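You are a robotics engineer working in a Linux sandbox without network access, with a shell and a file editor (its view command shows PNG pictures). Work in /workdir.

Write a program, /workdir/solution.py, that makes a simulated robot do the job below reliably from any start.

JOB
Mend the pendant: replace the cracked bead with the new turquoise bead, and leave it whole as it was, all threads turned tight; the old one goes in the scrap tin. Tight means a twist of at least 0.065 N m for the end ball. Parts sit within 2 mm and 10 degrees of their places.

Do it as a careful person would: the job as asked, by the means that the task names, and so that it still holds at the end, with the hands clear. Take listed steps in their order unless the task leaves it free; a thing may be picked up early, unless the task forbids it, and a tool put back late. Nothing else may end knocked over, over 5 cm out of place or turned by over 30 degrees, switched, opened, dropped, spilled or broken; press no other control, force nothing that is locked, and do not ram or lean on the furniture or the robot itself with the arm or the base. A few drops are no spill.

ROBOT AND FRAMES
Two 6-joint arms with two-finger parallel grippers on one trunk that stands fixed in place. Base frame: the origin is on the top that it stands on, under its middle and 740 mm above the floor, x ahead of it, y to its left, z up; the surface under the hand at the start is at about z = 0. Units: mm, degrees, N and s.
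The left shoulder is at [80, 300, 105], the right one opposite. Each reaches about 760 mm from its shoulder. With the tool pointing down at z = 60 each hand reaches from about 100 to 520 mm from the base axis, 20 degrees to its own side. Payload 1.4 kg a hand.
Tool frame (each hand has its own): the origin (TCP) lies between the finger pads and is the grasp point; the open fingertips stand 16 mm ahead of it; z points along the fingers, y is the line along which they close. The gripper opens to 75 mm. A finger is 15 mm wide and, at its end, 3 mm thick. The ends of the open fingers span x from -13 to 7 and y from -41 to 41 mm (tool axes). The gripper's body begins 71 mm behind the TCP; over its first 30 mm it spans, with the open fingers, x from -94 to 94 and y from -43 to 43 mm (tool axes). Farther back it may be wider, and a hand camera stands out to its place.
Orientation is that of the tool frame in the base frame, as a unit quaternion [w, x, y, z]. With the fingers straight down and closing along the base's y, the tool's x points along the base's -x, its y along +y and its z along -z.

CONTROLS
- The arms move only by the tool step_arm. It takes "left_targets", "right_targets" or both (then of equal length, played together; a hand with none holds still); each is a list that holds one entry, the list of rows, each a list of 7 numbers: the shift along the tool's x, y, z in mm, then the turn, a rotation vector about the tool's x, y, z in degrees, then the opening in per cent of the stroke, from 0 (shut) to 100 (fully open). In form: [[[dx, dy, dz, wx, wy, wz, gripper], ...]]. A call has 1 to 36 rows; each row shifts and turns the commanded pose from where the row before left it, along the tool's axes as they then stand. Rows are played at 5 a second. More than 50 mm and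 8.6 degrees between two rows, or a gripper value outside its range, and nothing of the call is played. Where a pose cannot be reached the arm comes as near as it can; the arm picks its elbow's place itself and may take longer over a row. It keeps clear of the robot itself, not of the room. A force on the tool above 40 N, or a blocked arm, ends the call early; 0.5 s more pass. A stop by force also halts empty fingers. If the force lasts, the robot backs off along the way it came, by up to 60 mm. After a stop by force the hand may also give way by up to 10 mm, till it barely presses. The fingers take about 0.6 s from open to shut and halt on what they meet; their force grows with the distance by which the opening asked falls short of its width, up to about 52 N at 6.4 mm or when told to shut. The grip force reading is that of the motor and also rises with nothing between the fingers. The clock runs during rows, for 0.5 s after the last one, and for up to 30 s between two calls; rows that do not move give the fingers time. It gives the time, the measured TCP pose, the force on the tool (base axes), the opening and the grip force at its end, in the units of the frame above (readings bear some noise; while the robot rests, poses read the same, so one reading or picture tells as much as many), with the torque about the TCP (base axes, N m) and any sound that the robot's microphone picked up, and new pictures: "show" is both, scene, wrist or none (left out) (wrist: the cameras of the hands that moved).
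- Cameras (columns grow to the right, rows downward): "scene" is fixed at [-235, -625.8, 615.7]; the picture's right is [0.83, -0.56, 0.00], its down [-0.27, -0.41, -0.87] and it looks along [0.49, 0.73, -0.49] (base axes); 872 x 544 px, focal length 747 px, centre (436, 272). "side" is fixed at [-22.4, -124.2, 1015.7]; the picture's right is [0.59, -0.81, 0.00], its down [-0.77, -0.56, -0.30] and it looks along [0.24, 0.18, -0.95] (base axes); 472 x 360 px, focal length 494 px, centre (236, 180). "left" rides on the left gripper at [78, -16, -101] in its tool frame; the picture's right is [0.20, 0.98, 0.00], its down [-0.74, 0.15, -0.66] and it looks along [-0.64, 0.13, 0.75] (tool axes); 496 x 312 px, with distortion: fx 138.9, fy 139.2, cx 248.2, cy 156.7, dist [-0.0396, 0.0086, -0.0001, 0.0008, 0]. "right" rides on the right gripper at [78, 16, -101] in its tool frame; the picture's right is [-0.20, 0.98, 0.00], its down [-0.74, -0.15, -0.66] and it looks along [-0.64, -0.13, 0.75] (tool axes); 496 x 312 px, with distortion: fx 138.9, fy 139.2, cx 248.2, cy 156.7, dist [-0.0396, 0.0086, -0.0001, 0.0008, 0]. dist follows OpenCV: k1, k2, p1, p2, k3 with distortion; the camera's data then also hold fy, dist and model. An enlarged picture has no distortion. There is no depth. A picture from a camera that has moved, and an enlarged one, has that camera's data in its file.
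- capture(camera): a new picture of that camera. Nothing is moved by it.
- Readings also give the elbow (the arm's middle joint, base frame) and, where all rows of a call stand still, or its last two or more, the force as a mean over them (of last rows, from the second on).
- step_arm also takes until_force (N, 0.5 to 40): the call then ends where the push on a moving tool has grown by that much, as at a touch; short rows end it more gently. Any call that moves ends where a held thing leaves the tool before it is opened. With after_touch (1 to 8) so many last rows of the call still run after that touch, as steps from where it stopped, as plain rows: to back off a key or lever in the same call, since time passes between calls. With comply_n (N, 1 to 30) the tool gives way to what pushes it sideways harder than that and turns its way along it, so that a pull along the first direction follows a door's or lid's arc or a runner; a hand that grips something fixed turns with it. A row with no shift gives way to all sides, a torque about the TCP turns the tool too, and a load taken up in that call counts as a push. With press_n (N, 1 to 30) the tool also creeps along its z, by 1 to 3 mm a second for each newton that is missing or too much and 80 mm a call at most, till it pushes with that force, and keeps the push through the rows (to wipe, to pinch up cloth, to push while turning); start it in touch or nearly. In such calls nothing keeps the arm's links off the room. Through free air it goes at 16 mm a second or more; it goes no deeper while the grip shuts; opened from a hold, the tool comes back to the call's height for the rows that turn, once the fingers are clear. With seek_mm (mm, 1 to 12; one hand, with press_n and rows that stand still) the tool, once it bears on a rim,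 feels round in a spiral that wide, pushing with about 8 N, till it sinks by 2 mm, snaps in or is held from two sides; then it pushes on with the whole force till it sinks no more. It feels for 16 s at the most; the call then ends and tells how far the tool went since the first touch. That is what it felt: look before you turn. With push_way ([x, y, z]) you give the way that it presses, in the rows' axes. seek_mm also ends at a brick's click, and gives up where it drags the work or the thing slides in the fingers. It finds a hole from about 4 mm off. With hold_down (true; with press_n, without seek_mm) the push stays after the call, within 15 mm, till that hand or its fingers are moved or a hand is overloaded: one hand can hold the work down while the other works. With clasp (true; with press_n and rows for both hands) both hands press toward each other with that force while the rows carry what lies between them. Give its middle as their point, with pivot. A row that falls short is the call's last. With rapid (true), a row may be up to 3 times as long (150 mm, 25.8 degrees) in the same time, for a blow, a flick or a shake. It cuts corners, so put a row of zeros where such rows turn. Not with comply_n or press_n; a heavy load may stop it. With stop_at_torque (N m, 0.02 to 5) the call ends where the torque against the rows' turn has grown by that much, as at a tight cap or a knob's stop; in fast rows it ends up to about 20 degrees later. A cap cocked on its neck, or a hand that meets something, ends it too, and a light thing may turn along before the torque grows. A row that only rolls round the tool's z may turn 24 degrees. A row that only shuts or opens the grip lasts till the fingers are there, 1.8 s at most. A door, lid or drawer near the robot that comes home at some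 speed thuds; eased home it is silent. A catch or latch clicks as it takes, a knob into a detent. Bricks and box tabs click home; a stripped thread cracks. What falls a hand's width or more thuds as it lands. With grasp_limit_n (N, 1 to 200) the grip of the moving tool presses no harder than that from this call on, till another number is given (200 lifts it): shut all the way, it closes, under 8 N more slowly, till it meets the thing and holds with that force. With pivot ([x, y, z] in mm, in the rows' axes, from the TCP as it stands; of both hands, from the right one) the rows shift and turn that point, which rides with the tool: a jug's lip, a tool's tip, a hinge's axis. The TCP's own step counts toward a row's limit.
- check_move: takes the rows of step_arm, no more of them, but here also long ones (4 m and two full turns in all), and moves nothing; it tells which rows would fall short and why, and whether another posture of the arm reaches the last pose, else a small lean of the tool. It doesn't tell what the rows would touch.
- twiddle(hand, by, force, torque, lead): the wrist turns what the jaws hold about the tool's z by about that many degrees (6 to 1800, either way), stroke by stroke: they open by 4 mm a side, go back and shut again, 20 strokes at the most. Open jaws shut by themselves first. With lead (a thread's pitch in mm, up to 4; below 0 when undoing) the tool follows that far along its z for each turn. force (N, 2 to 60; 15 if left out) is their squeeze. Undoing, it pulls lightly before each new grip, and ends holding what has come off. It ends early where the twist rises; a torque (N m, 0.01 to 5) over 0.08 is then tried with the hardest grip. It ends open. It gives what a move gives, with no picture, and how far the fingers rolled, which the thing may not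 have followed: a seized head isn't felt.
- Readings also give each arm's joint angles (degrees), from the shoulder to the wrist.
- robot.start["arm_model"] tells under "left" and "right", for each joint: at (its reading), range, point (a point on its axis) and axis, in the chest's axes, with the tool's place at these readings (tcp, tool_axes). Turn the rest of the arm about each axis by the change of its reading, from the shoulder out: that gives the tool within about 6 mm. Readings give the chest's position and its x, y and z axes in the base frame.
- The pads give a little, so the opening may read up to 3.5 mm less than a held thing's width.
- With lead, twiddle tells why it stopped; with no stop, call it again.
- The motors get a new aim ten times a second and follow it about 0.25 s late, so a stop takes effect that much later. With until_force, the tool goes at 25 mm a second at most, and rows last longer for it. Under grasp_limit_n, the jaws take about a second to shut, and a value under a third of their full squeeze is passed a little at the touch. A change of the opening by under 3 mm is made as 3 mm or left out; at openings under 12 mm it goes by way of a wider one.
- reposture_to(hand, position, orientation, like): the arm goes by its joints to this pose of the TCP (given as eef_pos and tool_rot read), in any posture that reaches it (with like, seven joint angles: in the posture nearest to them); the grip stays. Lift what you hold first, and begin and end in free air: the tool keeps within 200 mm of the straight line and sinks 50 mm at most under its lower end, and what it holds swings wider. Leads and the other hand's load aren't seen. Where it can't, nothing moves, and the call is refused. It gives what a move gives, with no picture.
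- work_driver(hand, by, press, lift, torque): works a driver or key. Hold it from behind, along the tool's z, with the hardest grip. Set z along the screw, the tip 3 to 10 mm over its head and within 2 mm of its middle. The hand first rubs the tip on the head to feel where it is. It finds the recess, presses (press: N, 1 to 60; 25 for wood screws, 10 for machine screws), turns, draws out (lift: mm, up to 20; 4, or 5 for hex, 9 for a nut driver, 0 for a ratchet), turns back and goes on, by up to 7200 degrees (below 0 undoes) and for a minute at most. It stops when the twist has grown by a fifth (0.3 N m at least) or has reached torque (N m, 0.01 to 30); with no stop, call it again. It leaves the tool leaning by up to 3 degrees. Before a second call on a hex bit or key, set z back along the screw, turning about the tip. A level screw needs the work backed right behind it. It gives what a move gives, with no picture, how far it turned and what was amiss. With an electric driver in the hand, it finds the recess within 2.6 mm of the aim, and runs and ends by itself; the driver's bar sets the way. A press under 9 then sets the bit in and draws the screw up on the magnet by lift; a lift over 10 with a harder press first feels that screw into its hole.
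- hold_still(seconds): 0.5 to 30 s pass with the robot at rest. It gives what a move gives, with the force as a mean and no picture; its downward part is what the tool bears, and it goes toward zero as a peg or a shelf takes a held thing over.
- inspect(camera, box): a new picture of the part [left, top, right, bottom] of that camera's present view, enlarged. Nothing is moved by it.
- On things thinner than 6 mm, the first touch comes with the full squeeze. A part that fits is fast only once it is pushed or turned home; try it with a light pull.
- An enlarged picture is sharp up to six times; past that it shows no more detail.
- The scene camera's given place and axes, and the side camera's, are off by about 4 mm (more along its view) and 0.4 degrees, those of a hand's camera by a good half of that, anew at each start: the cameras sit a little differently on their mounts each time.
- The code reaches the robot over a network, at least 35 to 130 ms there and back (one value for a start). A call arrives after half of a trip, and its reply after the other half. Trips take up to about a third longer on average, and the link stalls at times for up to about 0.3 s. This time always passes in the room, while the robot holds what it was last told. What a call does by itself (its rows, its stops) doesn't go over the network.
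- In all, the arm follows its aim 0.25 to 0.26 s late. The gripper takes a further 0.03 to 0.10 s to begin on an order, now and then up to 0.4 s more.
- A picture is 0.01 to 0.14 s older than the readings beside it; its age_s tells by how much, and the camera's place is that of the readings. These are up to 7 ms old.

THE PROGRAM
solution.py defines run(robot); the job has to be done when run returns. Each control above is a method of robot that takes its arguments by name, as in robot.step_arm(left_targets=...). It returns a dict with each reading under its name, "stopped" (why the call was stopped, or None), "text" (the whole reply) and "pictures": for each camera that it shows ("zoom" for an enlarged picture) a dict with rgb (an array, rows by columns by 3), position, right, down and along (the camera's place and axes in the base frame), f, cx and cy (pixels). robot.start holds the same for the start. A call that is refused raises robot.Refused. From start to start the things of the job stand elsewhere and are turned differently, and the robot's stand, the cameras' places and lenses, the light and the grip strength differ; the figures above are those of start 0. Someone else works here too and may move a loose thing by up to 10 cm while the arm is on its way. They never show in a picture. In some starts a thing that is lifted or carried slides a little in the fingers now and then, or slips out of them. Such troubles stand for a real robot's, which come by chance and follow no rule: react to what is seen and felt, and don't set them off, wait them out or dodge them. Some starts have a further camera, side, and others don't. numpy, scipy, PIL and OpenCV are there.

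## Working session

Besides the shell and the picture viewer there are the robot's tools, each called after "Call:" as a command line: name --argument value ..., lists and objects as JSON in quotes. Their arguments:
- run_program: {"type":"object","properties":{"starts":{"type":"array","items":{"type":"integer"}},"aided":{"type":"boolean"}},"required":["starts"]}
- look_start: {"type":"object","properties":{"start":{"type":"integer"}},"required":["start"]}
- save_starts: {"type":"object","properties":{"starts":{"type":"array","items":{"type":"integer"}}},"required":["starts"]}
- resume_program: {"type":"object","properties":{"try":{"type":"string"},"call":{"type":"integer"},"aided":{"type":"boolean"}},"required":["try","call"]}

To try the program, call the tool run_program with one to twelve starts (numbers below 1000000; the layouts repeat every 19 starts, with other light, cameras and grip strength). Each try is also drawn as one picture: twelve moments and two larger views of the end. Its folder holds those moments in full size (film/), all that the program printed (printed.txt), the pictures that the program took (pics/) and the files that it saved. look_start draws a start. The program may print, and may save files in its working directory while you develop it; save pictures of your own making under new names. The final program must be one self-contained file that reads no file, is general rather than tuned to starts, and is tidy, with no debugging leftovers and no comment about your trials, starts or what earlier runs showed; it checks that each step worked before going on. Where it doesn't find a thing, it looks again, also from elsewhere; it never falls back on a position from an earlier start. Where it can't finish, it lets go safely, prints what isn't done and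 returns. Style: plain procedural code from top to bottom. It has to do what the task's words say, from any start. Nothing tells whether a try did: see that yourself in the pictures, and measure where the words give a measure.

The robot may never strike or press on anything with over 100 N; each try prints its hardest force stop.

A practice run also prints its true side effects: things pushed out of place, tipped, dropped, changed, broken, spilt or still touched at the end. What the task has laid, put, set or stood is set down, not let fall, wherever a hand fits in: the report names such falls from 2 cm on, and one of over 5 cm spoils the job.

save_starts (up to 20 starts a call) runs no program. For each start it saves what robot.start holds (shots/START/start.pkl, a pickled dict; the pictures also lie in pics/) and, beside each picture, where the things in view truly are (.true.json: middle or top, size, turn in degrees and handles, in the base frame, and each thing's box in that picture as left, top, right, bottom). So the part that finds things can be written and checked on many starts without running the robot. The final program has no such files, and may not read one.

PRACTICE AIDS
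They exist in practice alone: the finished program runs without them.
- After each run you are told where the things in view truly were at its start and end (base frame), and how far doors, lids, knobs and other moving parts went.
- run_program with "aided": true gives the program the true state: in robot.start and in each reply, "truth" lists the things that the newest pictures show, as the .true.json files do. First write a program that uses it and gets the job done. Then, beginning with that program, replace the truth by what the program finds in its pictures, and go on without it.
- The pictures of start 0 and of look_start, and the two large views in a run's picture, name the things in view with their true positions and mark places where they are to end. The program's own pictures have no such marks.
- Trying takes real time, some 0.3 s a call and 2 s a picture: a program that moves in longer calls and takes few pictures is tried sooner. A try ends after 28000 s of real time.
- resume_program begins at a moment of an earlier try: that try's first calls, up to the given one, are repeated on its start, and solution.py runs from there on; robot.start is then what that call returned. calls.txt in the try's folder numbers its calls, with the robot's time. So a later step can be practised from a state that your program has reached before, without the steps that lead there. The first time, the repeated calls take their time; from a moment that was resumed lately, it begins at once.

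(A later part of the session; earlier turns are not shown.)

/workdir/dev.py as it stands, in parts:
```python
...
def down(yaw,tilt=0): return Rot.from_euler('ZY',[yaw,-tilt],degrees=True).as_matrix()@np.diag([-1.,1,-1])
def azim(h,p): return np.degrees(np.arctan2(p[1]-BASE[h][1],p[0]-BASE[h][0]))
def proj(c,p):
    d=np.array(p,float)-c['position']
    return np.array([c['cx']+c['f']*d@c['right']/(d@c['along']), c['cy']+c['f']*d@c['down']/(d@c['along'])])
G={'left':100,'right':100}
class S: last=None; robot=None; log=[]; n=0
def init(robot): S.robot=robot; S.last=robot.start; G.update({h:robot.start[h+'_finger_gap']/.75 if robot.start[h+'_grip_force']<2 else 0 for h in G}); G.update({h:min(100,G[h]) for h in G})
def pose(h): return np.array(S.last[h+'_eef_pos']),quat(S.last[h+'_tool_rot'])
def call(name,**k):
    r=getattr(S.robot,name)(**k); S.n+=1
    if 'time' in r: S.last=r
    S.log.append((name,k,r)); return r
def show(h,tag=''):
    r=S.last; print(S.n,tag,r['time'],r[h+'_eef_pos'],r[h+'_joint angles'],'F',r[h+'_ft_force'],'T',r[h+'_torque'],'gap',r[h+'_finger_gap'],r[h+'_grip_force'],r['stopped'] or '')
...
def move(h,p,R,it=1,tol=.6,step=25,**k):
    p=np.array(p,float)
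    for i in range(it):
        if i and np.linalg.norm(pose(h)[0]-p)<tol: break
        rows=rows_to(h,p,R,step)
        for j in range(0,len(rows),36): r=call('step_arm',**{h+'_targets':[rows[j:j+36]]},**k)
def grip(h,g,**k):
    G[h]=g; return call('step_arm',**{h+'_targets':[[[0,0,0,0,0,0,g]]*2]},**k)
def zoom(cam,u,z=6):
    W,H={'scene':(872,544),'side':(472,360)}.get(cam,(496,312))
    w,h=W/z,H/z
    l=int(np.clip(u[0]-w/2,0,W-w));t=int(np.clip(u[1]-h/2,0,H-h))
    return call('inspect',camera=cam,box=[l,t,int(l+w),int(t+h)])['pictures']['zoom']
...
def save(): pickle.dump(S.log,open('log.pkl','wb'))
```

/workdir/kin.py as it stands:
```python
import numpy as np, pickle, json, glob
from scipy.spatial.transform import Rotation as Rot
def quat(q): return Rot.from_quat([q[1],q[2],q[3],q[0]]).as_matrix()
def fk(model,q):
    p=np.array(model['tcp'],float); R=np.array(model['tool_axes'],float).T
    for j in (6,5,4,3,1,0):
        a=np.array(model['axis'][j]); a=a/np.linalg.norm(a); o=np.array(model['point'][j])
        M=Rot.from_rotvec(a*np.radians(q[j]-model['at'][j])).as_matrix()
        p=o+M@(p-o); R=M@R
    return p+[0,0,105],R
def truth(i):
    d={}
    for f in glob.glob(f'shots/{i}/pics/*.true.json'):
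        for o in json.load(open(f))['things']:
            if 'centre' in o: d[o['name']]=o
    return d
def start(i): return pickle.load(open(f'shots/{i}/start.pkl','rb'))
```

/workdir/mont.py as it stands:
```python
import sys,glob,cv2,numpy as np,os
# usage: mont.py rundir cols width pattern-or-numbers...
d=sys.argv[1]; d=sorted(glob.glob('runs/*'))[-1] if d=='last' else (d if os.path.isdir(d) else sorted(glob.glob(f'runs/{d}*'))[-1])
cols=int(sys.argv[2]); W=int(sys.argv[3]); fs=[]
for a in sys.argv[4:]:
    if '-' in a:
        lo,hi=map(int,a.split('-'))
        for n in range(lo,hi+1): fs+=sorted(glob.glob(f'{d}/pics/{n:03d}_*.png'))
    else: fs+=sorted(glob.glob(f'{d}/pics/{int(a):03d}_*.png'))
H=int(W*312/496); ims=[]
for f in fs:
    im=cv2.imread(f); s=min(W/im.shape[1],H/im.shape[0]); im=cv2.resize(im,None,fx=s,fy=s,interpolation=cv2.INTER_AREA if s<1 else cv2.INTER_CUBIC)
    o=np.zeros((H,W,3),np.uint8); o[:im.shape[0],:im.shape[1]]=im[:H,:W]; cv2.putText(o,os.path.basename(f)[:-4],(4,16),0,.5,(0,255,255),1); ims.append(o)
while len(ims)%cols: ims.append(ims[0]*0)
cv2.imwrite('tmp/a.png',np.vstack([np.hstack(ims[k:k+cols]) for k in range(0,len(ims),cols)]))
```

View /workdir/tmp/a.png

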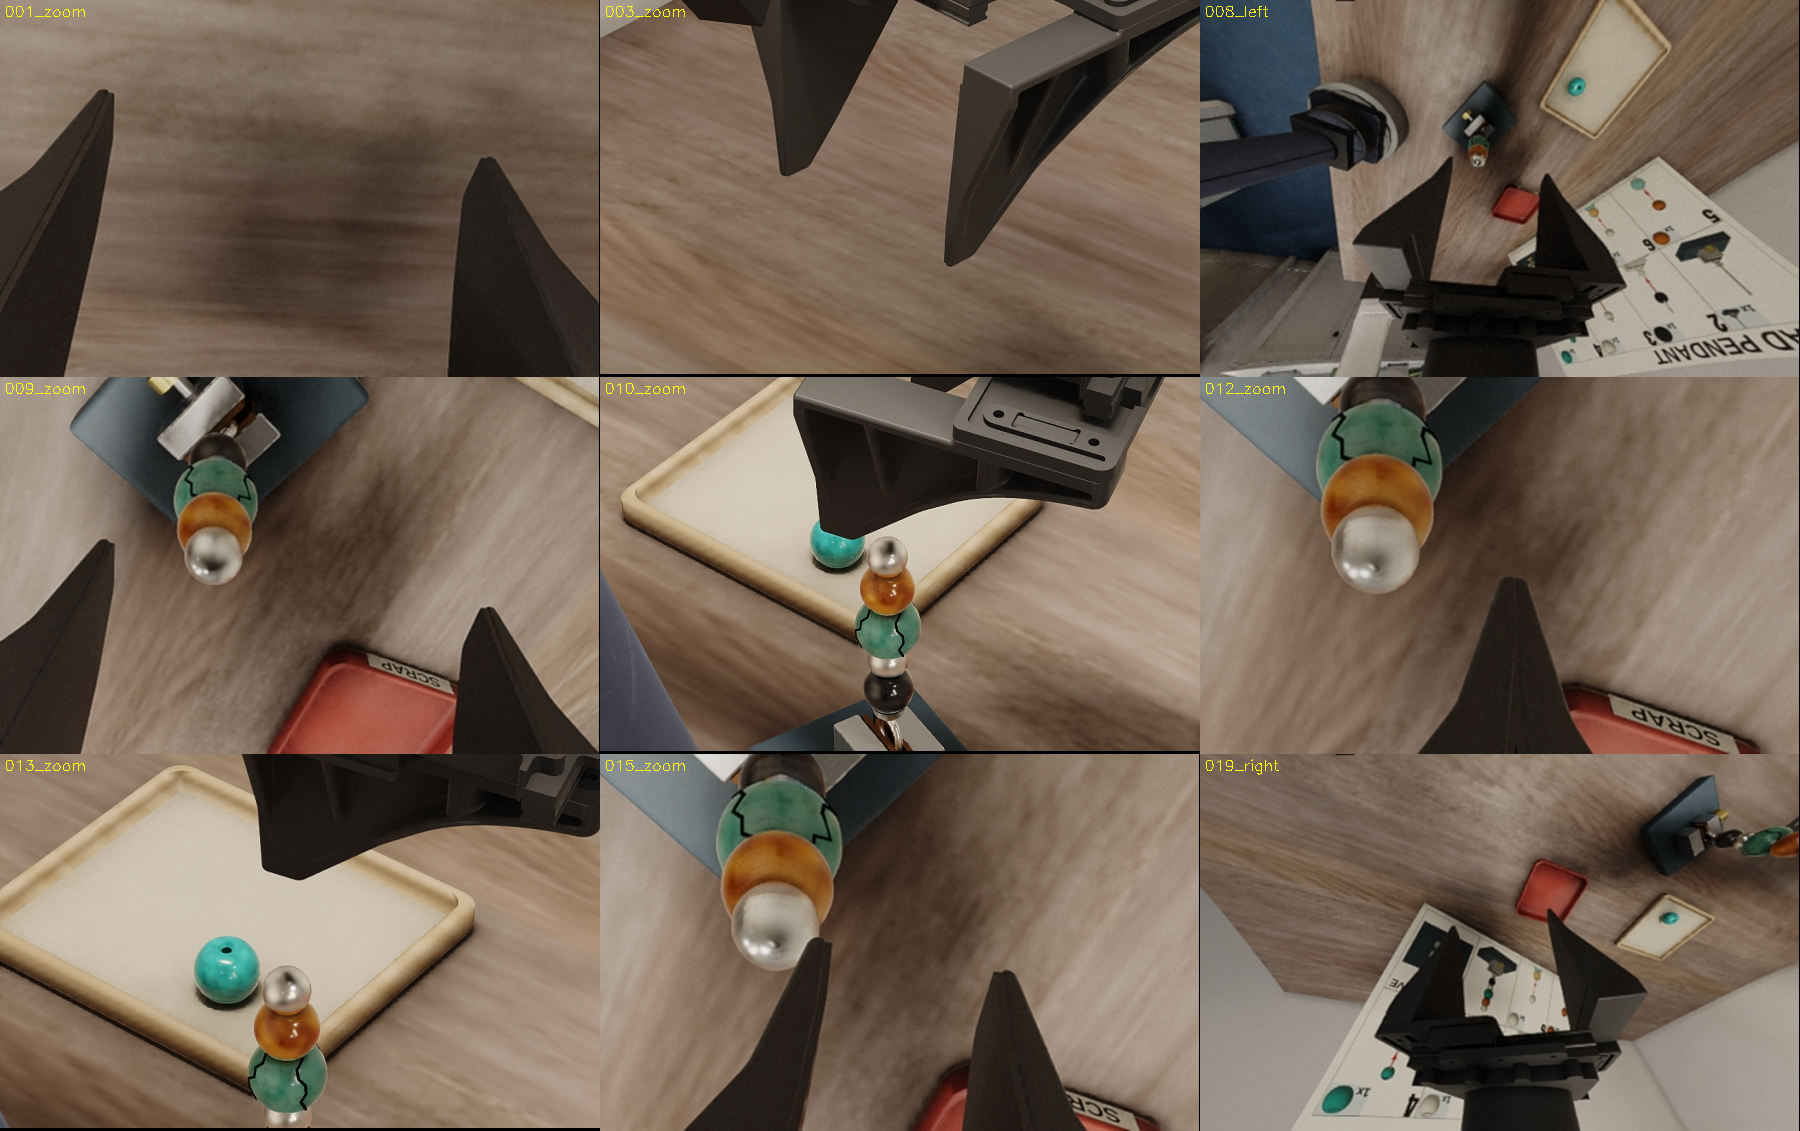

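```bash
cd /workdir; cat > vis.py <<'EOF'
import numpy as np, cv2
from scipy.optimize import least_squares
from scipy.ndimage import map_coordinates, gaussian_filter1d
def unit(v): return v/np.linalg.norm(v,axis=-1,keepdims=True)
def cproj(pic,P):
    P=np.asarray(P,float); return np.stack([pic['cx']+pic['f']*P[...,0]/P[...,2],pic['cy']+pic['f']*P[...,1]/P[...,2]],-1)
def cray(pic,uv):
    uv=np.asarray(uv,float); return unit(np.stack([(uv[...,0]-pic['cx'])/pic['f'],(uv[...,1]-pic['cy'])/pic['f'],np.ones(uv.shape[:-1])],-1))
def cam_axes(pic): return np.array([pic['right'],pic['down'],pic['along']]).T
def to_cam(pic,p): return (np.asarray(p,float)-pic['position'])@cam_axes(pic)
def rim(c,r,n=120):
    d=np.linalg.norm(c); u=c/d; e1=unit(np.cross([0,1.,0],u)); e2=np.cross(u,e1)
    a=np.arange(n)*2*np.pi/n
    return c-u*r*r/d+r*np.sqrt(1-r*r/d/d)*(np.cos(a)[:,None]*e1+np.sin(a)[:,None]*e2)
def sample(img,uv):
    return cv2.remap(img,(uv[...,0]-.5).astype(np.float32),(uv[...,1]-.5).astype(np.float32),cv2.INTER_LINEAR,borderMode=cv2.BORDER_REPLICATE)
def edges(pic,uv,nrm,reach):
    img=pic.setdefault('soft',cv2.GaussianBlur(pic['rgb'].astype(np.float32),(0,0),.7))
    t=np.arange(-reach,reach+.01,.25); tan=np.stack([-nrm[:,1],nrm[:,0]],-1)
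    prof=sum(sample(img,uv[:,None]+t[None,:,None]*nrm[:,None]+k*tan[:,None]) for k in (-1.5,0,1.5))/3
    g=np.linalg.norm(gaussian_filter1d(prof,2.5,axis=1,order=1,mode='nearest'),axis=2)*4
    i=np.argmax(g*np.exp(-.5*(t/reach/.8)**2),1).clip(1,len(t)-2); k=np.arange(len(i))
    a,b,c=g[k,i-1],g[k,i],g[k,i+1]
    s=t[i]+.25*np.clip((a-c)/(2*np.minimum(a-2*b+c,-1e-6)),-1,1)
    return uv+s[:,None]*nrm,b
def stack_edges(pic,top,axis,parts,reach):
    out=[]; H,W=pic['rgb'].shape[:2]
    for k,(z,r,lo,hi) in enumerate(parts):
        c=top+axis*z; P=rim(c,r); h=(P-c)@axis
        ok=(h>lo+.7)&(h<hi-.7); v=unit(P)
        for j,(z2,r2,_,_) in enumerate(parts):
            c2=top+axis*z2
            if j!=k and np.linalg.norm(c2)<np.linalg.norm(c): ok&=np.linalg.norm(np.cross(v,c2),axis=1)>r2+.6
        uv=cproj(pic,P); ok&=(uv>reach+2).all(1)&(uv<[W-reach-2,H-reach-2]).all(1)
        if ok.sum()==0: out.append((np.zeros((0,2)),np.zeros(0))); continue
        out.append(edges(pic,uv[ok],unit(uv[ok]-cproj(pic,c)),reach))
    return out
def draw(pic,top,axis,parts,E=None,s=2):
    im=cv2.resize(pic['rgb'],None,fx=s,fy=s,interpolation=cv2.INTER_CUBIC)
    for z,r,lo,hi in parts:
        for u in cproj(pic,rim(top+axis*z,r,40)): cv2.circle(im,(int(u[0]*s),int(u[1]*s)),1,(0,0,255),-1)
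    for uv,w in E or []:
        for u in uv: im[int(u[1]*s),int(u[0]*s)]=(255,0,0)
    return im
EOF
cat > geo.py <<'EOF'
from vis import *
from kin import truth
import json,sys
np.set_printoptions(precision=2,suppress=True,linewidth=200)
def load(f):
    p={k:(np.array(v) if isinstance(v,list) else v) for k,v in json.load(open(f+'.json')).items()}; p['rgb']=cv2.imread(f+'.png')[:,:,::-1].copy(); return p
if __name__=='__main__':
  parts=[(125.5,7,-5.6,9),(112,9,-8,8),(94.5,11,-9.5,9.5),(79,6.5,-6,6),(65.5,8.5,-7.5,7.5)]
  ims=[]
  for st,f in ((3,'runs/002_start3/pics/001_zoom'),(3,'runs/002_start3/pics/002_zoom'),(11,'runs/002_start11/pics/001_zoom'),(11,'runs/002_start11/pics/002_zoom'),(2,'runs/004_start2/pics/010_zoom')):
    pic=load(f); c=np.array(truth(st)['end ball']['centre']); o=to_cam(pic,[c[0],c[1],0]); ax=cam_axes(pic)[2]
    hsv=cv2.cvtColor(pic['rgb'],cv2.COLOR_RGB2HSV); m=((hsv[...,0]>8)&(hsv[...,0]<25)&(hsv[...,1]>200)&(hsv[...,2]>80)).astype(np.uint8)
    n,l,s,ce=cv2.connectedComponentsWithStats(m); k=1+np.argmax(s[1:,4]); a=o+ax*112
    o=o+cray(pic,ce[k])*np.linalg.norm(a)-a
    P=list(parts); z0=pic['f']/np.linalg.norm(a)
    for reach in (2.5,1.5,.8,.5):
        E=stack_edges(pic,o,ax,P,max(2,reach*z0))
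        def res(x):
            oo=o+[x[0],x[1],0]
            return np.concatenate([np.linalg.norm(np.cross(cray(pic,uv),oo+ax*(P[k][0]+x[2+k])),axis=1)-P[k][1]-x[7+k] for k,(uv,w) in enumerate(E)]+[x[2:]*.05,[x[3]*100]])
        x=least_squares(res,np.zeros(12),loss='cauchy',f_scale=.1).x
        o=o+[x[0],x[1],0]; P=[(p[0]+x[2+k],p[1]+x[7+k],p[2],p[3]) for k,p in enumerate(P)]
    print(np.array(P)[:,:2].T.ravel(),[len(e[0]) for e in E])
    ims.append(draw(pic,o,ax,P,E,1)[:,236:636])
  cv2.imwrite('tmp/a.png',np.hstack(ims)[:,:,::-1])
EOF
python3 geo.py
```

```text
[125.77 112.    94.45  78.98  65.5    6.96   9.35  11.38   7.08   8.5 ] [93, 74, 73, 9, 0]
[125.38 112.    94.37  79.16  65.64   6.72   9.29  11.37   7.02   8.61] [15, 75, 74, 57, 75]
[123.11 112.    94.43  79.    65.49   5.73   9.42  11.44   6.5    8.47] [120, 91, 61, 0, 1]
[121.   112.    94.57  80.65  65.64   5.93   9.34  11.38   7.42   8.78] [120, 91, 82, 47, 81]
[125.96 112.    94.87  79.08  65.65   6.98   9.31  11.36   6.28   8.74] [105, 90, 88, 68, 92]
```

View /workdir/tmp/a.png

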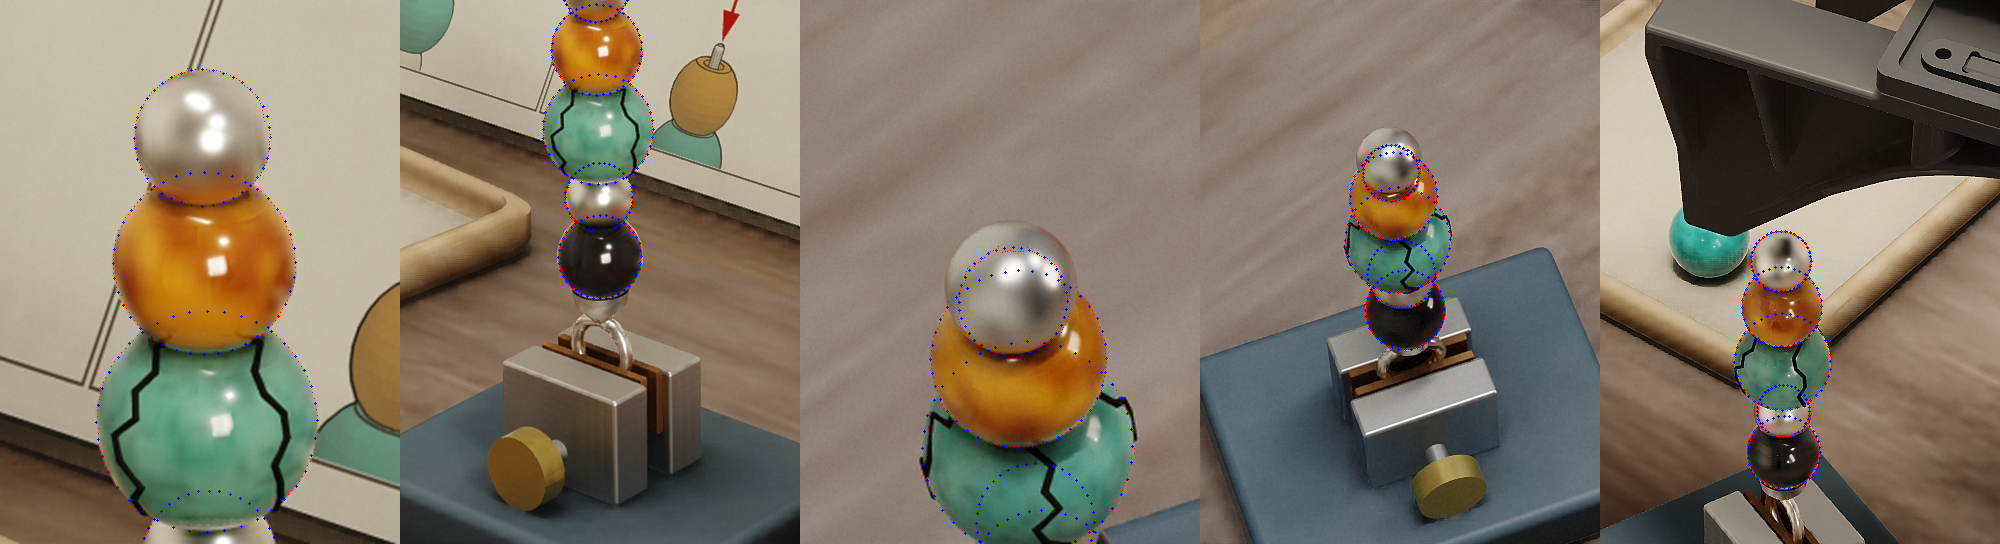

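```bash
cd /workdir; cat > vis2.py <<'EOF'
BALL=(125.7,7.0,-5.7,9);AMBER=(112,9.35,-8,8);BIG=(94.5,11.4,-9.5,9.5);SPACER=(79,7.0,-6,6);ONYX=(65.6,8.7,-7.5,7.5)
def hsv(pic):
    h=cv2.cvtColor(cv2.GaussianBlur(pic['rgb'],(0,0),1).astype(np.float32)/255,cv2.COLOR_RGB2HSV); return h[...,0],h[...,1],h[...,2]
def amber_mask(pic):
    h,s,v=hsv(pic); return (h>14)&(h<48)&(s>.68)&(v>.15)
def green_mask(pic):
    h,s,v=hsv(pic); return (h>110)&(h<190)&(s>.2)&(v>.1)
def tensor(pic):
    if 'J' not in pic:
        img=cv2.GaussianBlur(pic['rgb'].astype(np.float32),(0,0),1.5)
        gx=cv2.Sobel(img,-1,1,0)/8;gy=cv2.Sobel(img,-1,0,1)/8
        a=(gx*gx-gy*gy).sum(2);b=2*(gx*gy).sum(2); m=np.hypot(a,b)
        pic['J']=np.dstack([a,b])/(m+4)[...,None]
    return pic['J']
def blob_sphere(pic,mask,r,d0):
    n,l,s,ce=cv2.connectedComponentsWithStats(cv2.morphologyEx(mask.astype(np.uint8),cv2.MORPH_CLOSE,np.ones((7,7))))
    k=1+np.argmax(s[1:,4]); pts=np.argwhere(l==k)[:,::-1].astype(np.float32)
    (u,v),rr=cv2.minEnclosingCircle(pts); ray=cray(pic,[u+.5,v+.5])
    return ray*r*pic['f']/(rr+.5)/ray[2]**1.5
def fit_stack(pic,o,ax,parts,reaches=(2.,1.2,.7,.4,.4),wa=.3):
    zc=np.mean([p[0] for p in parts]); ax0=ax
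    for reach in reaches:
        m=o+ax*zc
        E=stack_edges(pic,o,ax,parts,max(2,reach*pic['f']/np.linalg.norm(m)))
        V=[cray(pic,e[0]) for e in E]
        def res(x):
            a=unit(ax+x[3:])
            return np.concatenate([(np.linalg.norm(np.cross(v,m+x[:3]+a*(p[0]-zc)),axis=1)-p[1])*np.minimum(e[1]/6,1) for v,e,p in zip(V,E,parts)]+[(a-ax0)*wa,[x[3:]@ax]])
        s=least_squares(res,np.zeros(6),loss='cauchy',f_scale=reach/6); x=s.x
        ax=unit(ax+x[3:]); o=m+x[:3]-ax*zc
    return o,ax,E,np.mean(np.abs(s.fun)<.12)
def cam_in_tool(h):
    s=1 if h=='right' else -1
    al=unit(np.array([-.6432,-s*.1330,.7541])); ri=unit(np.array([-s*.2026,.9793,0])); ri=unit(ri-al*(ri@al))
    return np.array([78.2,s*16.1,-100.2]),np.array([ri,np.cross(al,ri),al]).T
def see_stack(h,parts,u=(248,135),z=4):
    pic=dict(zoom(h,u,z)); cp,cR=cam_in_tool(h)
    a=blob_sphere(pic,amber_mask(pic),AMBER[1],150)
    ax=cam_axes(pic)[2]
    o,ax,E,q=fit_stack(pic,a-ax*112,ax,[AMBER],(1.5,.7),30)
    o,ax,E,q=fit_stack(pic,o,ax,parts)
    cv2.imwrite(f'fit{S.n:03d}.png',draw(pic,o,ax,parts,E,1)[:,:,::-1])
    return cp+cR@o,cR@ax,q
def rel(h,d,w=(0,0,0),it=3,**k):
    p,R=pose(h); move(h,p+R@np.array(d,float),R@Rot.from_rotvec(w,degrees=True).as_matrix(),it,**k)
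def level(ax): return np.degrees(np.cross([0,0,1.],-ax))
EOF
cat > exp.py <<'EOF'
def run(robot):
    init(robot); T=truth(); h='left'
    c=np.array(T['end ball']['centre']); sc=robot.start['pictures']['scene']
    R=down(azim(h,c))
    p,R0=pose(h)
    move(h,[280,250,165],R0)
    G[h]=45
    move(h,[c[0],c[1],170],R,2); show(h)
    parts=[BALL,AMBER,BIG,ONYX]
    for zt,zz in ((35,3),(25,5),(13,5),(13,6)):
        o,ax,q=see_stack(h,parts,z=zz); b=o+ax*BALL[0]; print('ball',b,'tilt',level(ax),q)
        w=level(ax); M=Rot.from_rotvec(w,degrees=True).as_matrix()
        rel(h,b-M@[0,0,zt],w); show(h)
    o,ax,q=see_stack(h,parts,z=6); b=o+ax*BALL[0]; print('ball',b,'tilt',level(ax),q)
    zoom('scene',proj(sc,c),8)
    for a in (-80,80,80,-80):
        rel(h,[0,0,0],[0,0,a],1); show(h)
        o,ax,q=see_stack(h,parts,z=6); b=o+ax*BALL[0]; print('ball',b,'tilt',level(ax),q)
        zoom('scene',proj(sc,c),8)
    save()
EOF
cat dev.py vis.py vis2.py exp.py > solution.py
cat > last.sh <<'EOF'
d=$(ls -d runs/* | tail -1); cut -c1-${1:-220} $d/printed.txt
EOF
```

```text
(no output)
```

Call:
run_program --starts '[2]' --aided true

```text
start 2: the program ran to its end; ended at 30 s after 32 calls; force stops 0; side effects: none; picture: runs/005_start2/film.png
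truly, at the start (base frame, mm): pendant clamp middle [144.0, 61.0, 63.0], turned -111.0 degrees; onyx bead middle [144.0, 61.0, 66.0], turned -111.0 degrees; spacer bead middle [144.0, 61.0, 79.0], turned -111.0 degrees; turquoise bead middle [242.0, 165.0, 16.0], turned -121.0 degrees; amber bead middle [144.0, 61.0, 112.0], turned -111.0 degrees; end ball middle [144.0, 61.0, 126.0], turned -111.0 degrees; cracked bead middle [144.0, 61.0, 94.0], turned -111.0 degrees; scrap tin top [283.0, -64.0, 4.0], turned -179.0 degrees; bead tray middle [270.0, 190.0, 7.0], turned -90.0 degrees; scrap tin middle [283.0, -64.0, 9.0], turned -179.0 degrees; leaflet middle [513.0, -74.0, 133.0], turned -106.0 degrees
truly, at the end (base frame, mm): pendant clamp middle [144.0, 61.0, 63.0], turned -111.0 degrees; onyx bead middle [144.0, 61.0, 66.0], turned -111.0 degrees; spacer bead middle [144.0, 61.0, 79.0], turned -111.0 degrees; turquoise bead middle [242.0, 165.0, 16.0], turned -121.0 degrees; amber bead middle [144.0, 61.0, 112.0], turned -111.0 degrees; end ball middle [144.0, 61.0, 126.0], turned -111.0 degrees; cracked bead middle [144.0, 61.0, 94.0], turned -111.0 degrees; scrap tin top [283.0, -64.0, 4.0], turned -179.0 degrees; bead tray middle [270.0, 190.0, 7.0], turned -90.0 degrees; scrap tin middle [283.0, -64.0, 9.0], turned -179.0 degrees; leaflet middle [513.0, -74.0, 133.0], turned -106.0 degrees
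3  5.6 [143.0, 61.4, 170.3] [70.9, 6.2, 0.0, 87.7, 86.1, 90.2, 0.1] F [-0.9, -0.2, 0.3] T [0.04, 0.03, 0.0] gap 33.7 0.1 
ball [-10.   -20.03  40.71] tilt [ 2.98 -0.8   0.  ] 0.46742209631728043
7  8.2 [128.9, 45.3, 164.0] [72.7, 7.4, 0.0, 87.7, 83.8, 87.0, 1.7] F [-0.2, -0.2, 0.0] T [-0.01, 0.01, 0.0] gap 33.7 0.0 
ball [ 5.38 -0.44 31.67] tilt [ 1.58 -2.09  0.  ] 0.6442307692307693
11  10.7 [126.5, 51.2, 156.9] [71.8, 3.9, 0.0, 93.0, 80.1, 85.3, 1.1] F [-1.0, -0.9, -0.8] T [-0.01, 0.02, 0.01] gap 33.7 0.0 
ball [-0.96  1.29 23.63] tilt [-0.26 -0.26  0.  ] 0.6892655367231638
14  12.7 [127.3, 50.0, 145.8] [71.8, 3.6, 0.0, 95.8, 77.2, 85.3, 1.0] F [0.2, -0.2, 0.0] T [0.04, 0.01, 0.01] gap 33.7 0.1 
ball [ 0.45  0.96 12.21] tilt [-0.29 -0.03  0.  ] 0.7285714285714285
18  15.3 [128.4, 51.3, 145.8] [71.7, 3.6, 0.0, 95.8, 77.4, 85.6, 0.8] F [0.2, -0.5, -0.8] T [0.01, -0.04, -0.02] gap 33.7 0.0 
ball [-0.02 -0.27 12.43] tilt [ 0.11 -0.07  0.  ] 0.7443181818181818
21  19.0 [127.8, 52.0, 148.3] [62.4, -3.8, 0.0, 103.8, 77.1, 85.4, 70.9] F [0.3, -1.2, 0.7] T [0.02, 0.01, -0.04] gap 33.7 0.0 
ball [-4.71 -5.37 11.17] tilt [ 0.38 -0.1   0.  ] 0.6925207756232687
24  22.7 [128.5, 53.2, 148.3] [71.5, 2.8, 0.0, 96.0, 77.5, 85.7, 1.0] F [-0.8, 1.5, -0.7] T [0.0, 0.01, 0.0] gap 33.7 0.0 
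ball [-1.97 -1.73 15.25] tilt [ 0.19  0.4  -0.  ] 0.7085714285714285
27  26.3 [129.0, 51.5, 148.0] [81.2, -3.9, 0.0, 102.5, 77.1, 86.3, -69.4] F [-0.4, -0.3, 0.7] T [0.0, 0.01, 0.0] gap 33.7 0.1 
ball [-0.11 -2.59 15.67] tilt [ 0.61 -0.45  0.  ] 0.6265060240963856
30  30.0 [127.4, 54.6, 147.4] [71.9, 2.4, 0.0, 96.7, 77.2, 85.8, 0.4] F [-0.7, 0.6, -1.5] T [0.01, -0.01, -0.01] gap 33.7 0.1 
ball [-3.63 -0.48 14.36] tilt [ 0.32  0.43 -0.  ] 0.7008310249307479
```

```bash
cd /workdir; sh last.sh | head -12; python3 mont.py last 4 480 1-99
```

```text
3  5.6 [143.0, 61.4, 170.3] [70.9, 6.2, 0.0, 87.7, 86.1, 90.2, 0.1] F [-0.9, -0.2, 0.3] T [0.04, 0.03, 0.0] gap 33.7 0.1 
ball [-10.   -20.03  40.71] tilt [ 2.98 -0.8   0.  ] 0.46742209631728043
7  8.2 [128.9, 45.3, 164.0] [72.7, 7.4, 0.0, 87.7, 83.8, 87.0, 1.7] F [-0.2, -0.2, 0.0] T [-0.01, 0.01, 0.0] gap 33.7 0.0 
ball [ 5.38 -0.44 31.67] tilt [ 1.58 -2.09  0.  ] 0.6442307692307693
11  10.7 [126.5, 51.2, 156.9] [71.8, 3.9, 0.0, 93.0, 80.1, 85.3, 1.1] F [-1.0, -0.9, -0.8] T [-0.01, 0.02, 0.01] gap 33.7 0.0 
ball [-0.96  1.29 23.63] tilt [-0.26 -0.26  0.  ] 0.6892655367231638
14  12.7 [127.3, 50.0, 145.8] [71.8, 3.6, 0.0, 95.8, 77.2, 85.3, 1.0] F [0.2, -0.2, 0.0] T [0.04, 0.01, 0.01] gap 33.7 0.1 
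ball [ 0.45  0.96 12.21] tilt [-0.29 -0.03  0.  ] 0.7285714285714285
18  15.3 [128.4, 51.3, 145.8] [71.7, 3.6, 0.0, 95.8, 77.4, 85.6, 0.8] F [0.2, -0.5, -0.8] T [0.01, -0.04, -0.02] gap 33.7 0.0 
ball [-0.02 -0.27 12.43] tilt [ 0.11 -0.07  0.  ] 0.7443181818181818
21  19.0 [127.8, 52.0, 148.3] [62.4, -3.8, 0.0, 103.8, 77.1, 85.4, 70.9] F [0.3, -1.2, 0.7] T [0.02, 0.01, -0.04] gap 33.7 0.0 
ball [-4.71 -5.37 11.17] tilt [ 0.38 -0.1   0.  ] 0.6925207756232687
```

View /workdir/tmp/a.png

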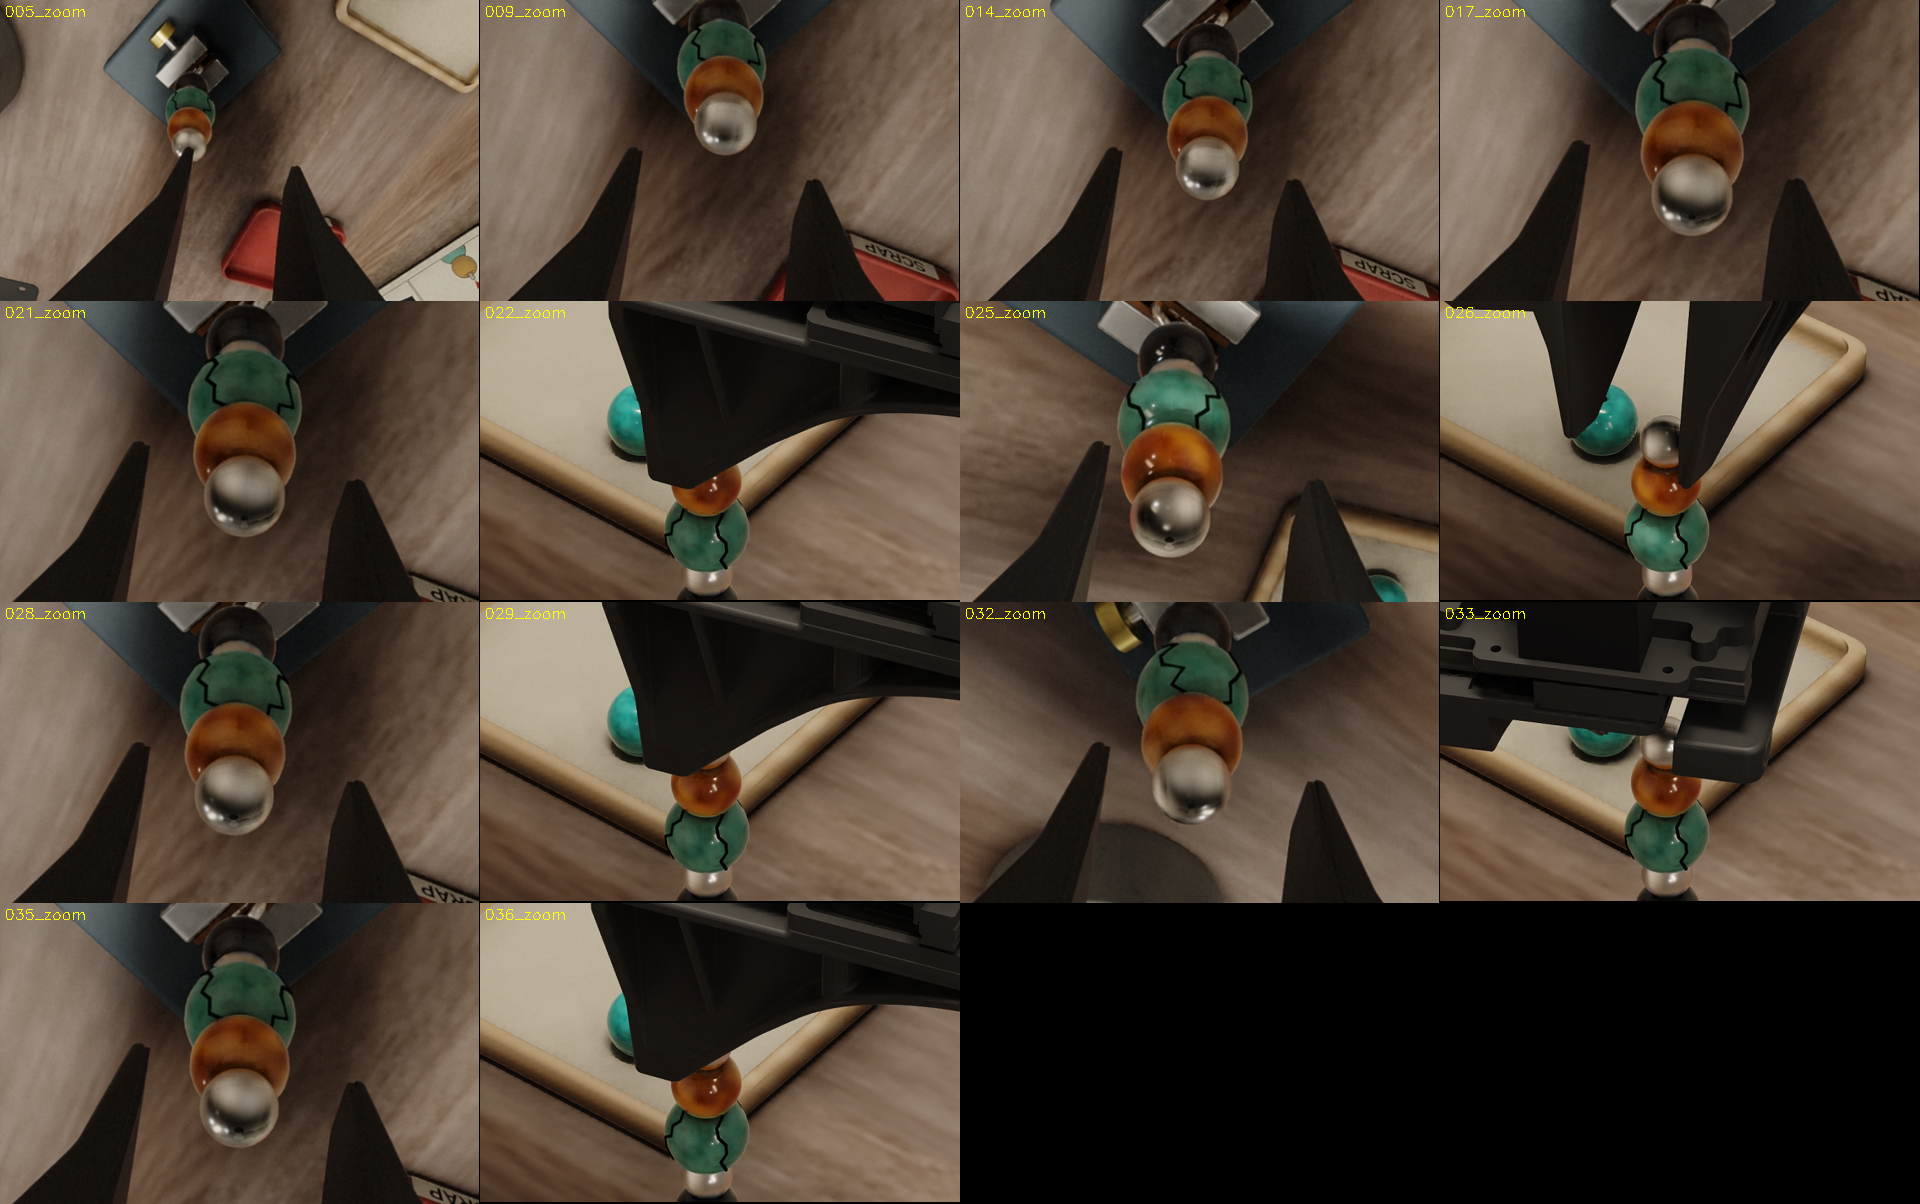

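```bash
cd /workdir; grep -n "" runs/005_start2/calls.txt | sed -n 17,22p; cat > exp.py <<'EOF'
def tr(r=None):
    T=truth(r or S.log[-1][2]); print('   ',{k[:5]:(v['centre'],v['yaw'],v['tilt']) for k,v in T.items() if k[:3] in ('end','amb','pen','tur','cra')})
def run(robot):
    init(robot); h='left'
    G[h]=45
    grip(h,0,grasp_limit_n=20); show(h)
    zoom(h,(248,135),8); tr()
    for i in range(4):
        r=call('twiddle',hand=h,by=-360,lead=-0.5,force=20); show(h); print([l for l in r['text'].split('\n') if not l.startswith(('left_','right_','chest'))])
        zoom(h,(248,135),8); tr()
    save()
EOF
cat dev.py vis.py vis2.py exp.py > solution.py
```

```text
17:17 14.5 s step_arm
18:18 15.3 s step_arm
19:19 15.3 s inspect
20:20 15.6 s inspect
21:21 19.0 s step_arm
22:22 19.1 s inspect
```

Call:
resume_program --try "005_start2" --call 18 --aided true

```text
start 2: the program ran to its end; ended at 45 s after 10 calls; force stops 0; side effects: bead ball is still touched; picture: runs/006_start2/film.png
truly, at the start (base frame, mm): pendant clamp middle [144.0, 61.0, 63.0], turned -111.0 degrees; onyx bead middle [144.0, 61.0, 66.0], turned -111.0 degrees; spacer bead middle [144.0, 61.0, 79.0], turned -111.0 degrees; turquoise bead middle [242.0, 165.0, 16.0], turned -121.0 degrees; amber bead middle [144.0, 61.0, 112.0], turned -111.0 degrees; end ball middle [144.0, 61.0, 126.0], turned -111.0 degrees; cracked bead middle [144.0, 61.0, 94.0], turned -111.0 degrees; scrap tin top [283.0, -64.0, 4.0], turned -179.0 degrees; bead tray middle [270.0, 190.0, 7.0], turned -90.0 degrees; scrap tin middle [283.0, -64.0, 9.0], turned -179.0 degrees; leaflet middle [513.0, -74.0, 133.0], turned -106.0 degrees
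truly, at the end (base frame, mm): pendant clamp middle [144.0, 61.0, 63.0], turned -111.0 degrees; onyx bead middle [144.0, 61.0, 66.0], turned -111.0 degrees; spacer bead middle [144.0, 61.0, 79.0], turned -111.0 degrees; turquoise bead middle [242.0, 165.0, 16.0], turned -121.0 degrees; amber bead middle [144.0, 61.0, 112.0], turned -111.0 degrees; end ball middle [144.0, 61.0, 126.0], turned -15.0 degrees; cracked bead middle [144.0, 61.0, 94.0], turned -111.0 degrees; scrap tin top [283.0, -64.0, 4.0], turned -179.0 degrees; bead tray middle [270.0, 190.0, 7.0], turned -90.0 degrees; scrap tin middle [283.0, -64.0, 9.0], turned -179.0 degrees; leaflet middle [513.0, -74.0, 133.0], turned -106.0 degrees
1  17.6 [128.1, 51.2, 146.8] [71.8, 3.4, 0.0, 95.8, 77.3, 85.8, 0.9] F [0.4, -1.3, 0.0] T [-0.02, -0.01, 0.02] gap 12.6 16.3 
    {'penda': ([144.0, 61.0, 63.0], -111.0, 0), 'turqu': ([242.0, 165.0, 16.0], -121.0, 0), 'amber': ([144.0, 61.0, 112.0], -111.0, 0), 'end b': ([144.0, 61.0, 126.0], -111.0, 0), 'crack': ([144.0, 61.0, 94.0], -111.0, 0)}
3  37.9 [127.6, 53.0, 152.6] [81.7, -4.7, 0.0, 102.3, 77.6, 86.7, -69.3] F [-0.2, 0.1, -0.3] T [-0.02, 0.03, 0.01] gap 0.4 0.0 the grip shut on nothing
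['time: 37.9', 'fingers rolled: -100.0', 'strokes: 2', 'stopped: the grip shut on nothing']
    {'penda': ([144.0, 61.0, 63.0], -111.0, 0), 'turqu': ([242.0, 165.0, 16.0], -121.0, 0), 'amber': ([144.0, 61.0, 112.0], -111.0, 0), 'end b': ([144.0, 61.0, 126.0], -15.0, 0), 'crack': ([144.0, 61.0, 94.0], -111.0, 0)}
5  40.1 [127.6, 53.1, 152.5] [81.7, -4.7, 0.0, 102.3, 77.6, 86.7, -69.3] F [-0.4, -0.6, 0.9] T [0.0, 0.01, -0.01] gap 0.4 0.0 the jaws are shut, and hold nothing
['time: 40.1', 'fingers rolled: 0.0', 'strokes: 0', 'stopped: the jaws are shut, and hold nothing']
    {'penda': ([144.0, 61.0, 63.0], -111.0, 0), 'turqu': ([242.0, 165.0, 16.0], -121.0, 0), 'amber': ([144.0, 61.0, 112.0], -111.0, 0), 'end b': ([144.0, 61.0, 126.0], -15.0, 0), 'crack': ([144.0, 61.0, 94.0], -111.0, 0)}
7  42.3 [127.6, 53.1, 152.4] [81.7, -4.7, 0.0, 102.3, 77.6, 86.7, -69.3] F [-0.2, 0.4, -1.1] T [0.03, 0.01, -0.02] gap 0.4 0.2 the jaws are shut, and hold nothing
['time: 42.3', 'fingers rolled: 0.0', 'strokes: 0', 'stopped: the jaws are shut, and hold nothing']
    {'penda': ([144.0, 61.0, 63.0], -111.0, 0), 'turqu': ([242.0, 165.0, 16.0], -121.0, 0), 'amber': ([144.0, 61.0, 112.0], -111.0, 0), 'end b': ([144.0, 61.0, 126.0], -15.0, 0), 'crack': ([144.0, 61.0, 94.0], -111.0, 0)}
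9  44.5 [127.5, 53.2, 152.3] [81.7, -4.7, 0.0, 102.4, 77.6, 86.7, -69.3] F [0.3, 0.2, 2.2] T [0.01, 0.04, -0.03] gap 0.4 0.1 the jaws are shut, and hold nothing
['time: 44.5', 'fingers rolled: 0.0', 'strokes: 0', 'stopped: the jaws are shut, and hold nothing']
    {'penda': ([144.0, 61.0, 63.0], -111.0, 0), 'turqu': ([242.0, 165.0, 16.0], -121.0, 0), 'amber': ([144.0, 61.0, 112.0], -111.0, 0), 'end b': ([144.0, 61.0, 126.0], -15.0, 0), 'crack': ([144.0, 61.0, 94.0], -111.0, 0)}
```

```bash
cd /workdir; sh last.sh 500| head -12; python3 mont.py last 3 480 1-99
```

```text
1  17.6 [128.1, 51.2, 146.8] [71.8, 3.4, 0.0, 95.8, 77.3, 85.8, 0.9] F [0.4, -1.3, 0.0] T [-0.02, -0.01, 0.02] gap 12.6 16.3 
    {'penda': ([144.0, 61.0, 63.0], -111.0, 0), 'turqu': ([242.0, 165.0, 16.0], -121.0, 0), 'amber': ([144.0, 61.0, 112.0], -111.0, 0), 'end b': ([144.0, 61.0, 126.0], -111.0, 0), 'crack': ([144.0, 61.0, 94.0], -111.0, 0)}
3  37.9 [127.6, 53.0, 152.6] [81.7, -4.7, 0.0, 102.3, 77.6, 86.7, -69.3] F [-0.2, 0.1, -0.3] T [-0.02, 0.03, 0.01] gap 0.4 0.0 the grip shut on nothing
['time: 37.9', 'fingers rolled: -100.0', 'strokes: 2', 'stopped: the grip shut on nothing']
    {'penda': ([144.0, 61.0, 63.0], -111.0, 0), 'turqu': ([242.0, 165.0, 16.0], -121.0, 0), 'amber': ([144.0, 61.0, 112.0], -111.0, 0), 'end b': ([144.0, 61.0, 126.0], -15.0, 0), 'crack': ([144.0, 61.0, 94.0], -111.0, 0)}
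5  40.1 [127.6, 53.1, 152.5] [81.7, -4.7, 0.0, 102.3, 77.6, 86.7, -69.3] F [-0.4, -0.6, 0.9] T [0.0, 0.01, -0.01] gap 0.4 0.0 the jaws are shut, and hold nothing
['time: 40.1', 'fingers rolled: 0.0', 'strokes: 0', 'stopped: the jaws are shut, and hold nothing']
    {'penda': ([144.0, 61.0, 63.0], -111.0, 0), 'turqu': ([242.0, 165.0, 16.0], -121.0, 0), 'amber': ([144.0, 61.0, 112.0], -111.0, 0), 'end b': ([144.0, 61.0, 126.0], -15.0, 0), 'crack': ([144.0, 61.0, 94.0], -111.0, 0)}
7  42.3 [127.6, 53.1, 152.4] [81.7, -4.7, 0.0, 102.3, 77.6, 86.7, -69.3] F [-0.2, 0.4, -1.1] T [0.03, 0.01, -0.02] gap 0.4 0.2 the jaws are shut, and hold nothing
['time: 42.3', 'fingers rolled: 0.0', 'strokes: 0', 'stopped: the jaws are shut, and hold nothing']
    {'penda': ([144.0, 61.0, 63.0], -111.0, 0), 'turqu': ([242.0, 165.0, 16.0], -121.0, 0), 'amber': ([144.0, 61.0, 112.0], -111.0, 0), 'end b': ([144.0, 61.0, 126.0], -15.0, 0), 'crack': ([144.0, 61.0, 94.0], -111.0, 0)}
9  44.5 [127.5, 53.2, 152.3] [81.7, -4.7, 0.0, 102.4, 77.6, 86.7, -69.3] F [0.3, 0.2, 2.2] T [0.01, 0.04, -0.03] gap 0.4 0.1 the jaws are shut, and hold nothing
```

View /workdir/tmp/a.png

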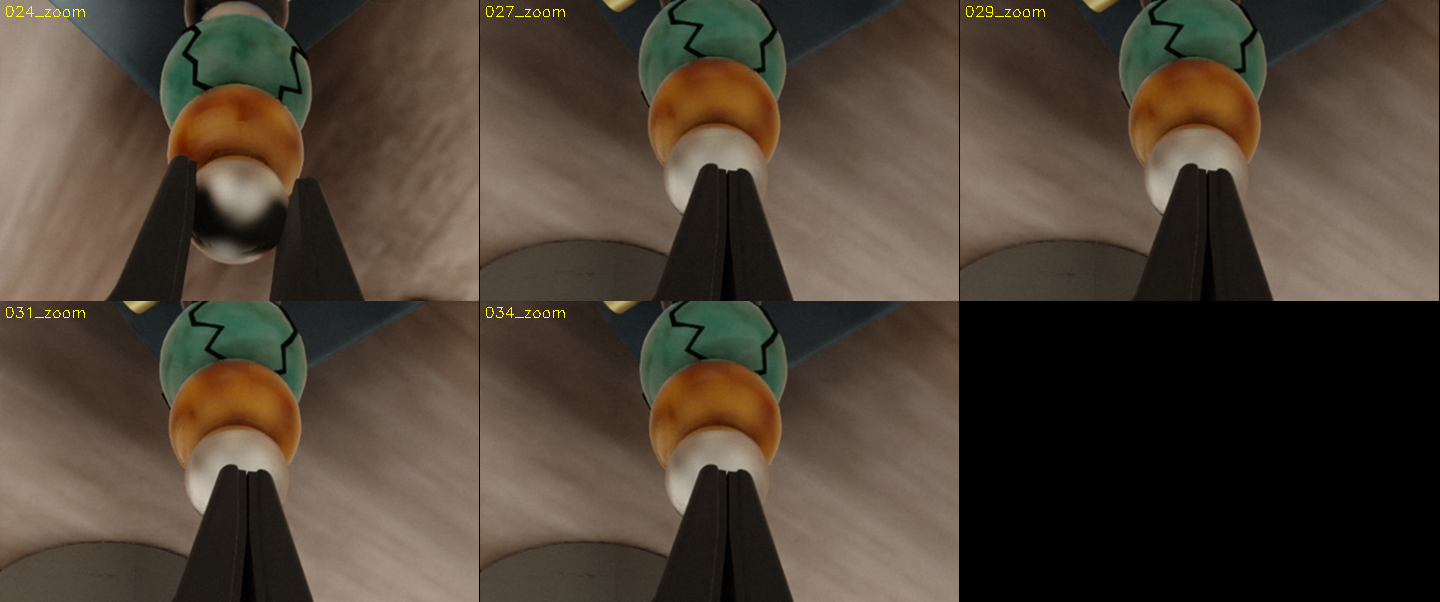

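```bash
cd /workdir; python3 - <<'EOF'
s=open('vis.py').read()
s=s.replace("        uv=cproj(pic,P); ok&=","        if 'hand' in pic: ok&=~behind_fingers(pic,P)\n        uv=cproj(pic,P); ok&=")
s+='''
def behind_fingers(pic,P):
    cp,cR,gap=pic['hand']
    Q=cp+(P@cR.T)[:,None]*np.linspace(.5,1.03,90)[None,:,None]
    y=np.abs(Q[...,1])-gap/2
    return ((Q[...,2]<17.5)&(Q[...,0]<8.5)&(y>-.8)&(y<4.5+.3*(16-Q[...,2]))).any(1)
'''
open('vis.py','w').write(s)
s=open('vis2.py').read()
s=s.replace("cp,cR=cam_in_tool(h)\n","cp,cR=cam_in_tool(h); pic['hand']=(cp,cR,S.last[h+'_finger_gap'])\n")
s+='''
def align(h,parts,zref,zt,tol=.7,n=5,lev=True):
    for i in range(n):
        o,ax,q=see_stack(h,parts,z=6); b=o+ax*zref; w=level(ax)
        if np.linalg.norm(b-[0,0,zt])<tol or i==n-1: break
        if not lev or np.linalg.norm(w)<1: w=w*0
        rel(h,b-Rot.from_rotvec(w,degrees=True).as_matrix()@[0,0,zt],w,4,tol=.4)
    print('  aligned',i,b,level(ax),round(q,2)); return o,ax
def tr(r=None):
    T=truth(r or [l[2] for l in S.log if 'truth' in l[2] and l[2].get('pictures')][-1]); print('   ',{k[:5]:(*map(int,v['centre']),int(v['yaw']),v['tilt']) for k,v in T.items() if k[:3] in ('end','amb','pen','tur','cra')})
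def roll(h,a,dz=0,step=12,**k):
    n=int(np.ceil(abs(a)/step)); return call('step_arm',**{h+'_targets':[[[0,0,dz/n,0,0,a/n,G[h]]]*n]},**k)
def extra(r): print('   ',[l for l in r['text'].split('\\n') if not l.startswith(('left_','right_','chest','time','left joints','right joints'))])
'''
open('vis2.py','w').write(s)
EOF
cat > exp.py <<'EOF'
def run(robot):
    init(robot); h='left'
    G[h]=40; parts=[BALL,AMBER,BIG,ONYX]
    roll(h,100,-3)
    align(h,parts,BALL[0],11.5)
    grip(h,0,grasp_limit_n=25); show(h)
    for i in range(8):
        roll(h,-1.5); show(h); zoom(h,(248,135),8); tr()
    for i in range(4):
        extra(roll(h,-47)); show(h)
    zoom(h,(248,135),8); tr()
    for i in range(4):
        grip(h,40)
        roll(h,200,-1,24)
        align(h,[AMBER,BIG,ONYX],BALL[0]+.28*(i+1),11.5)
        pic=dict(S.log[-1][2]['pictures']['zoom'])
        grip(h,0); show(h)
        extra(roll(h,-200,-.3)); show(h)
        zoom(h,(248,135),8); tr()
    save()
EOF
cat dev.py vis.py vis2.py exp.py > solution.py
```

```text
(no output)
```

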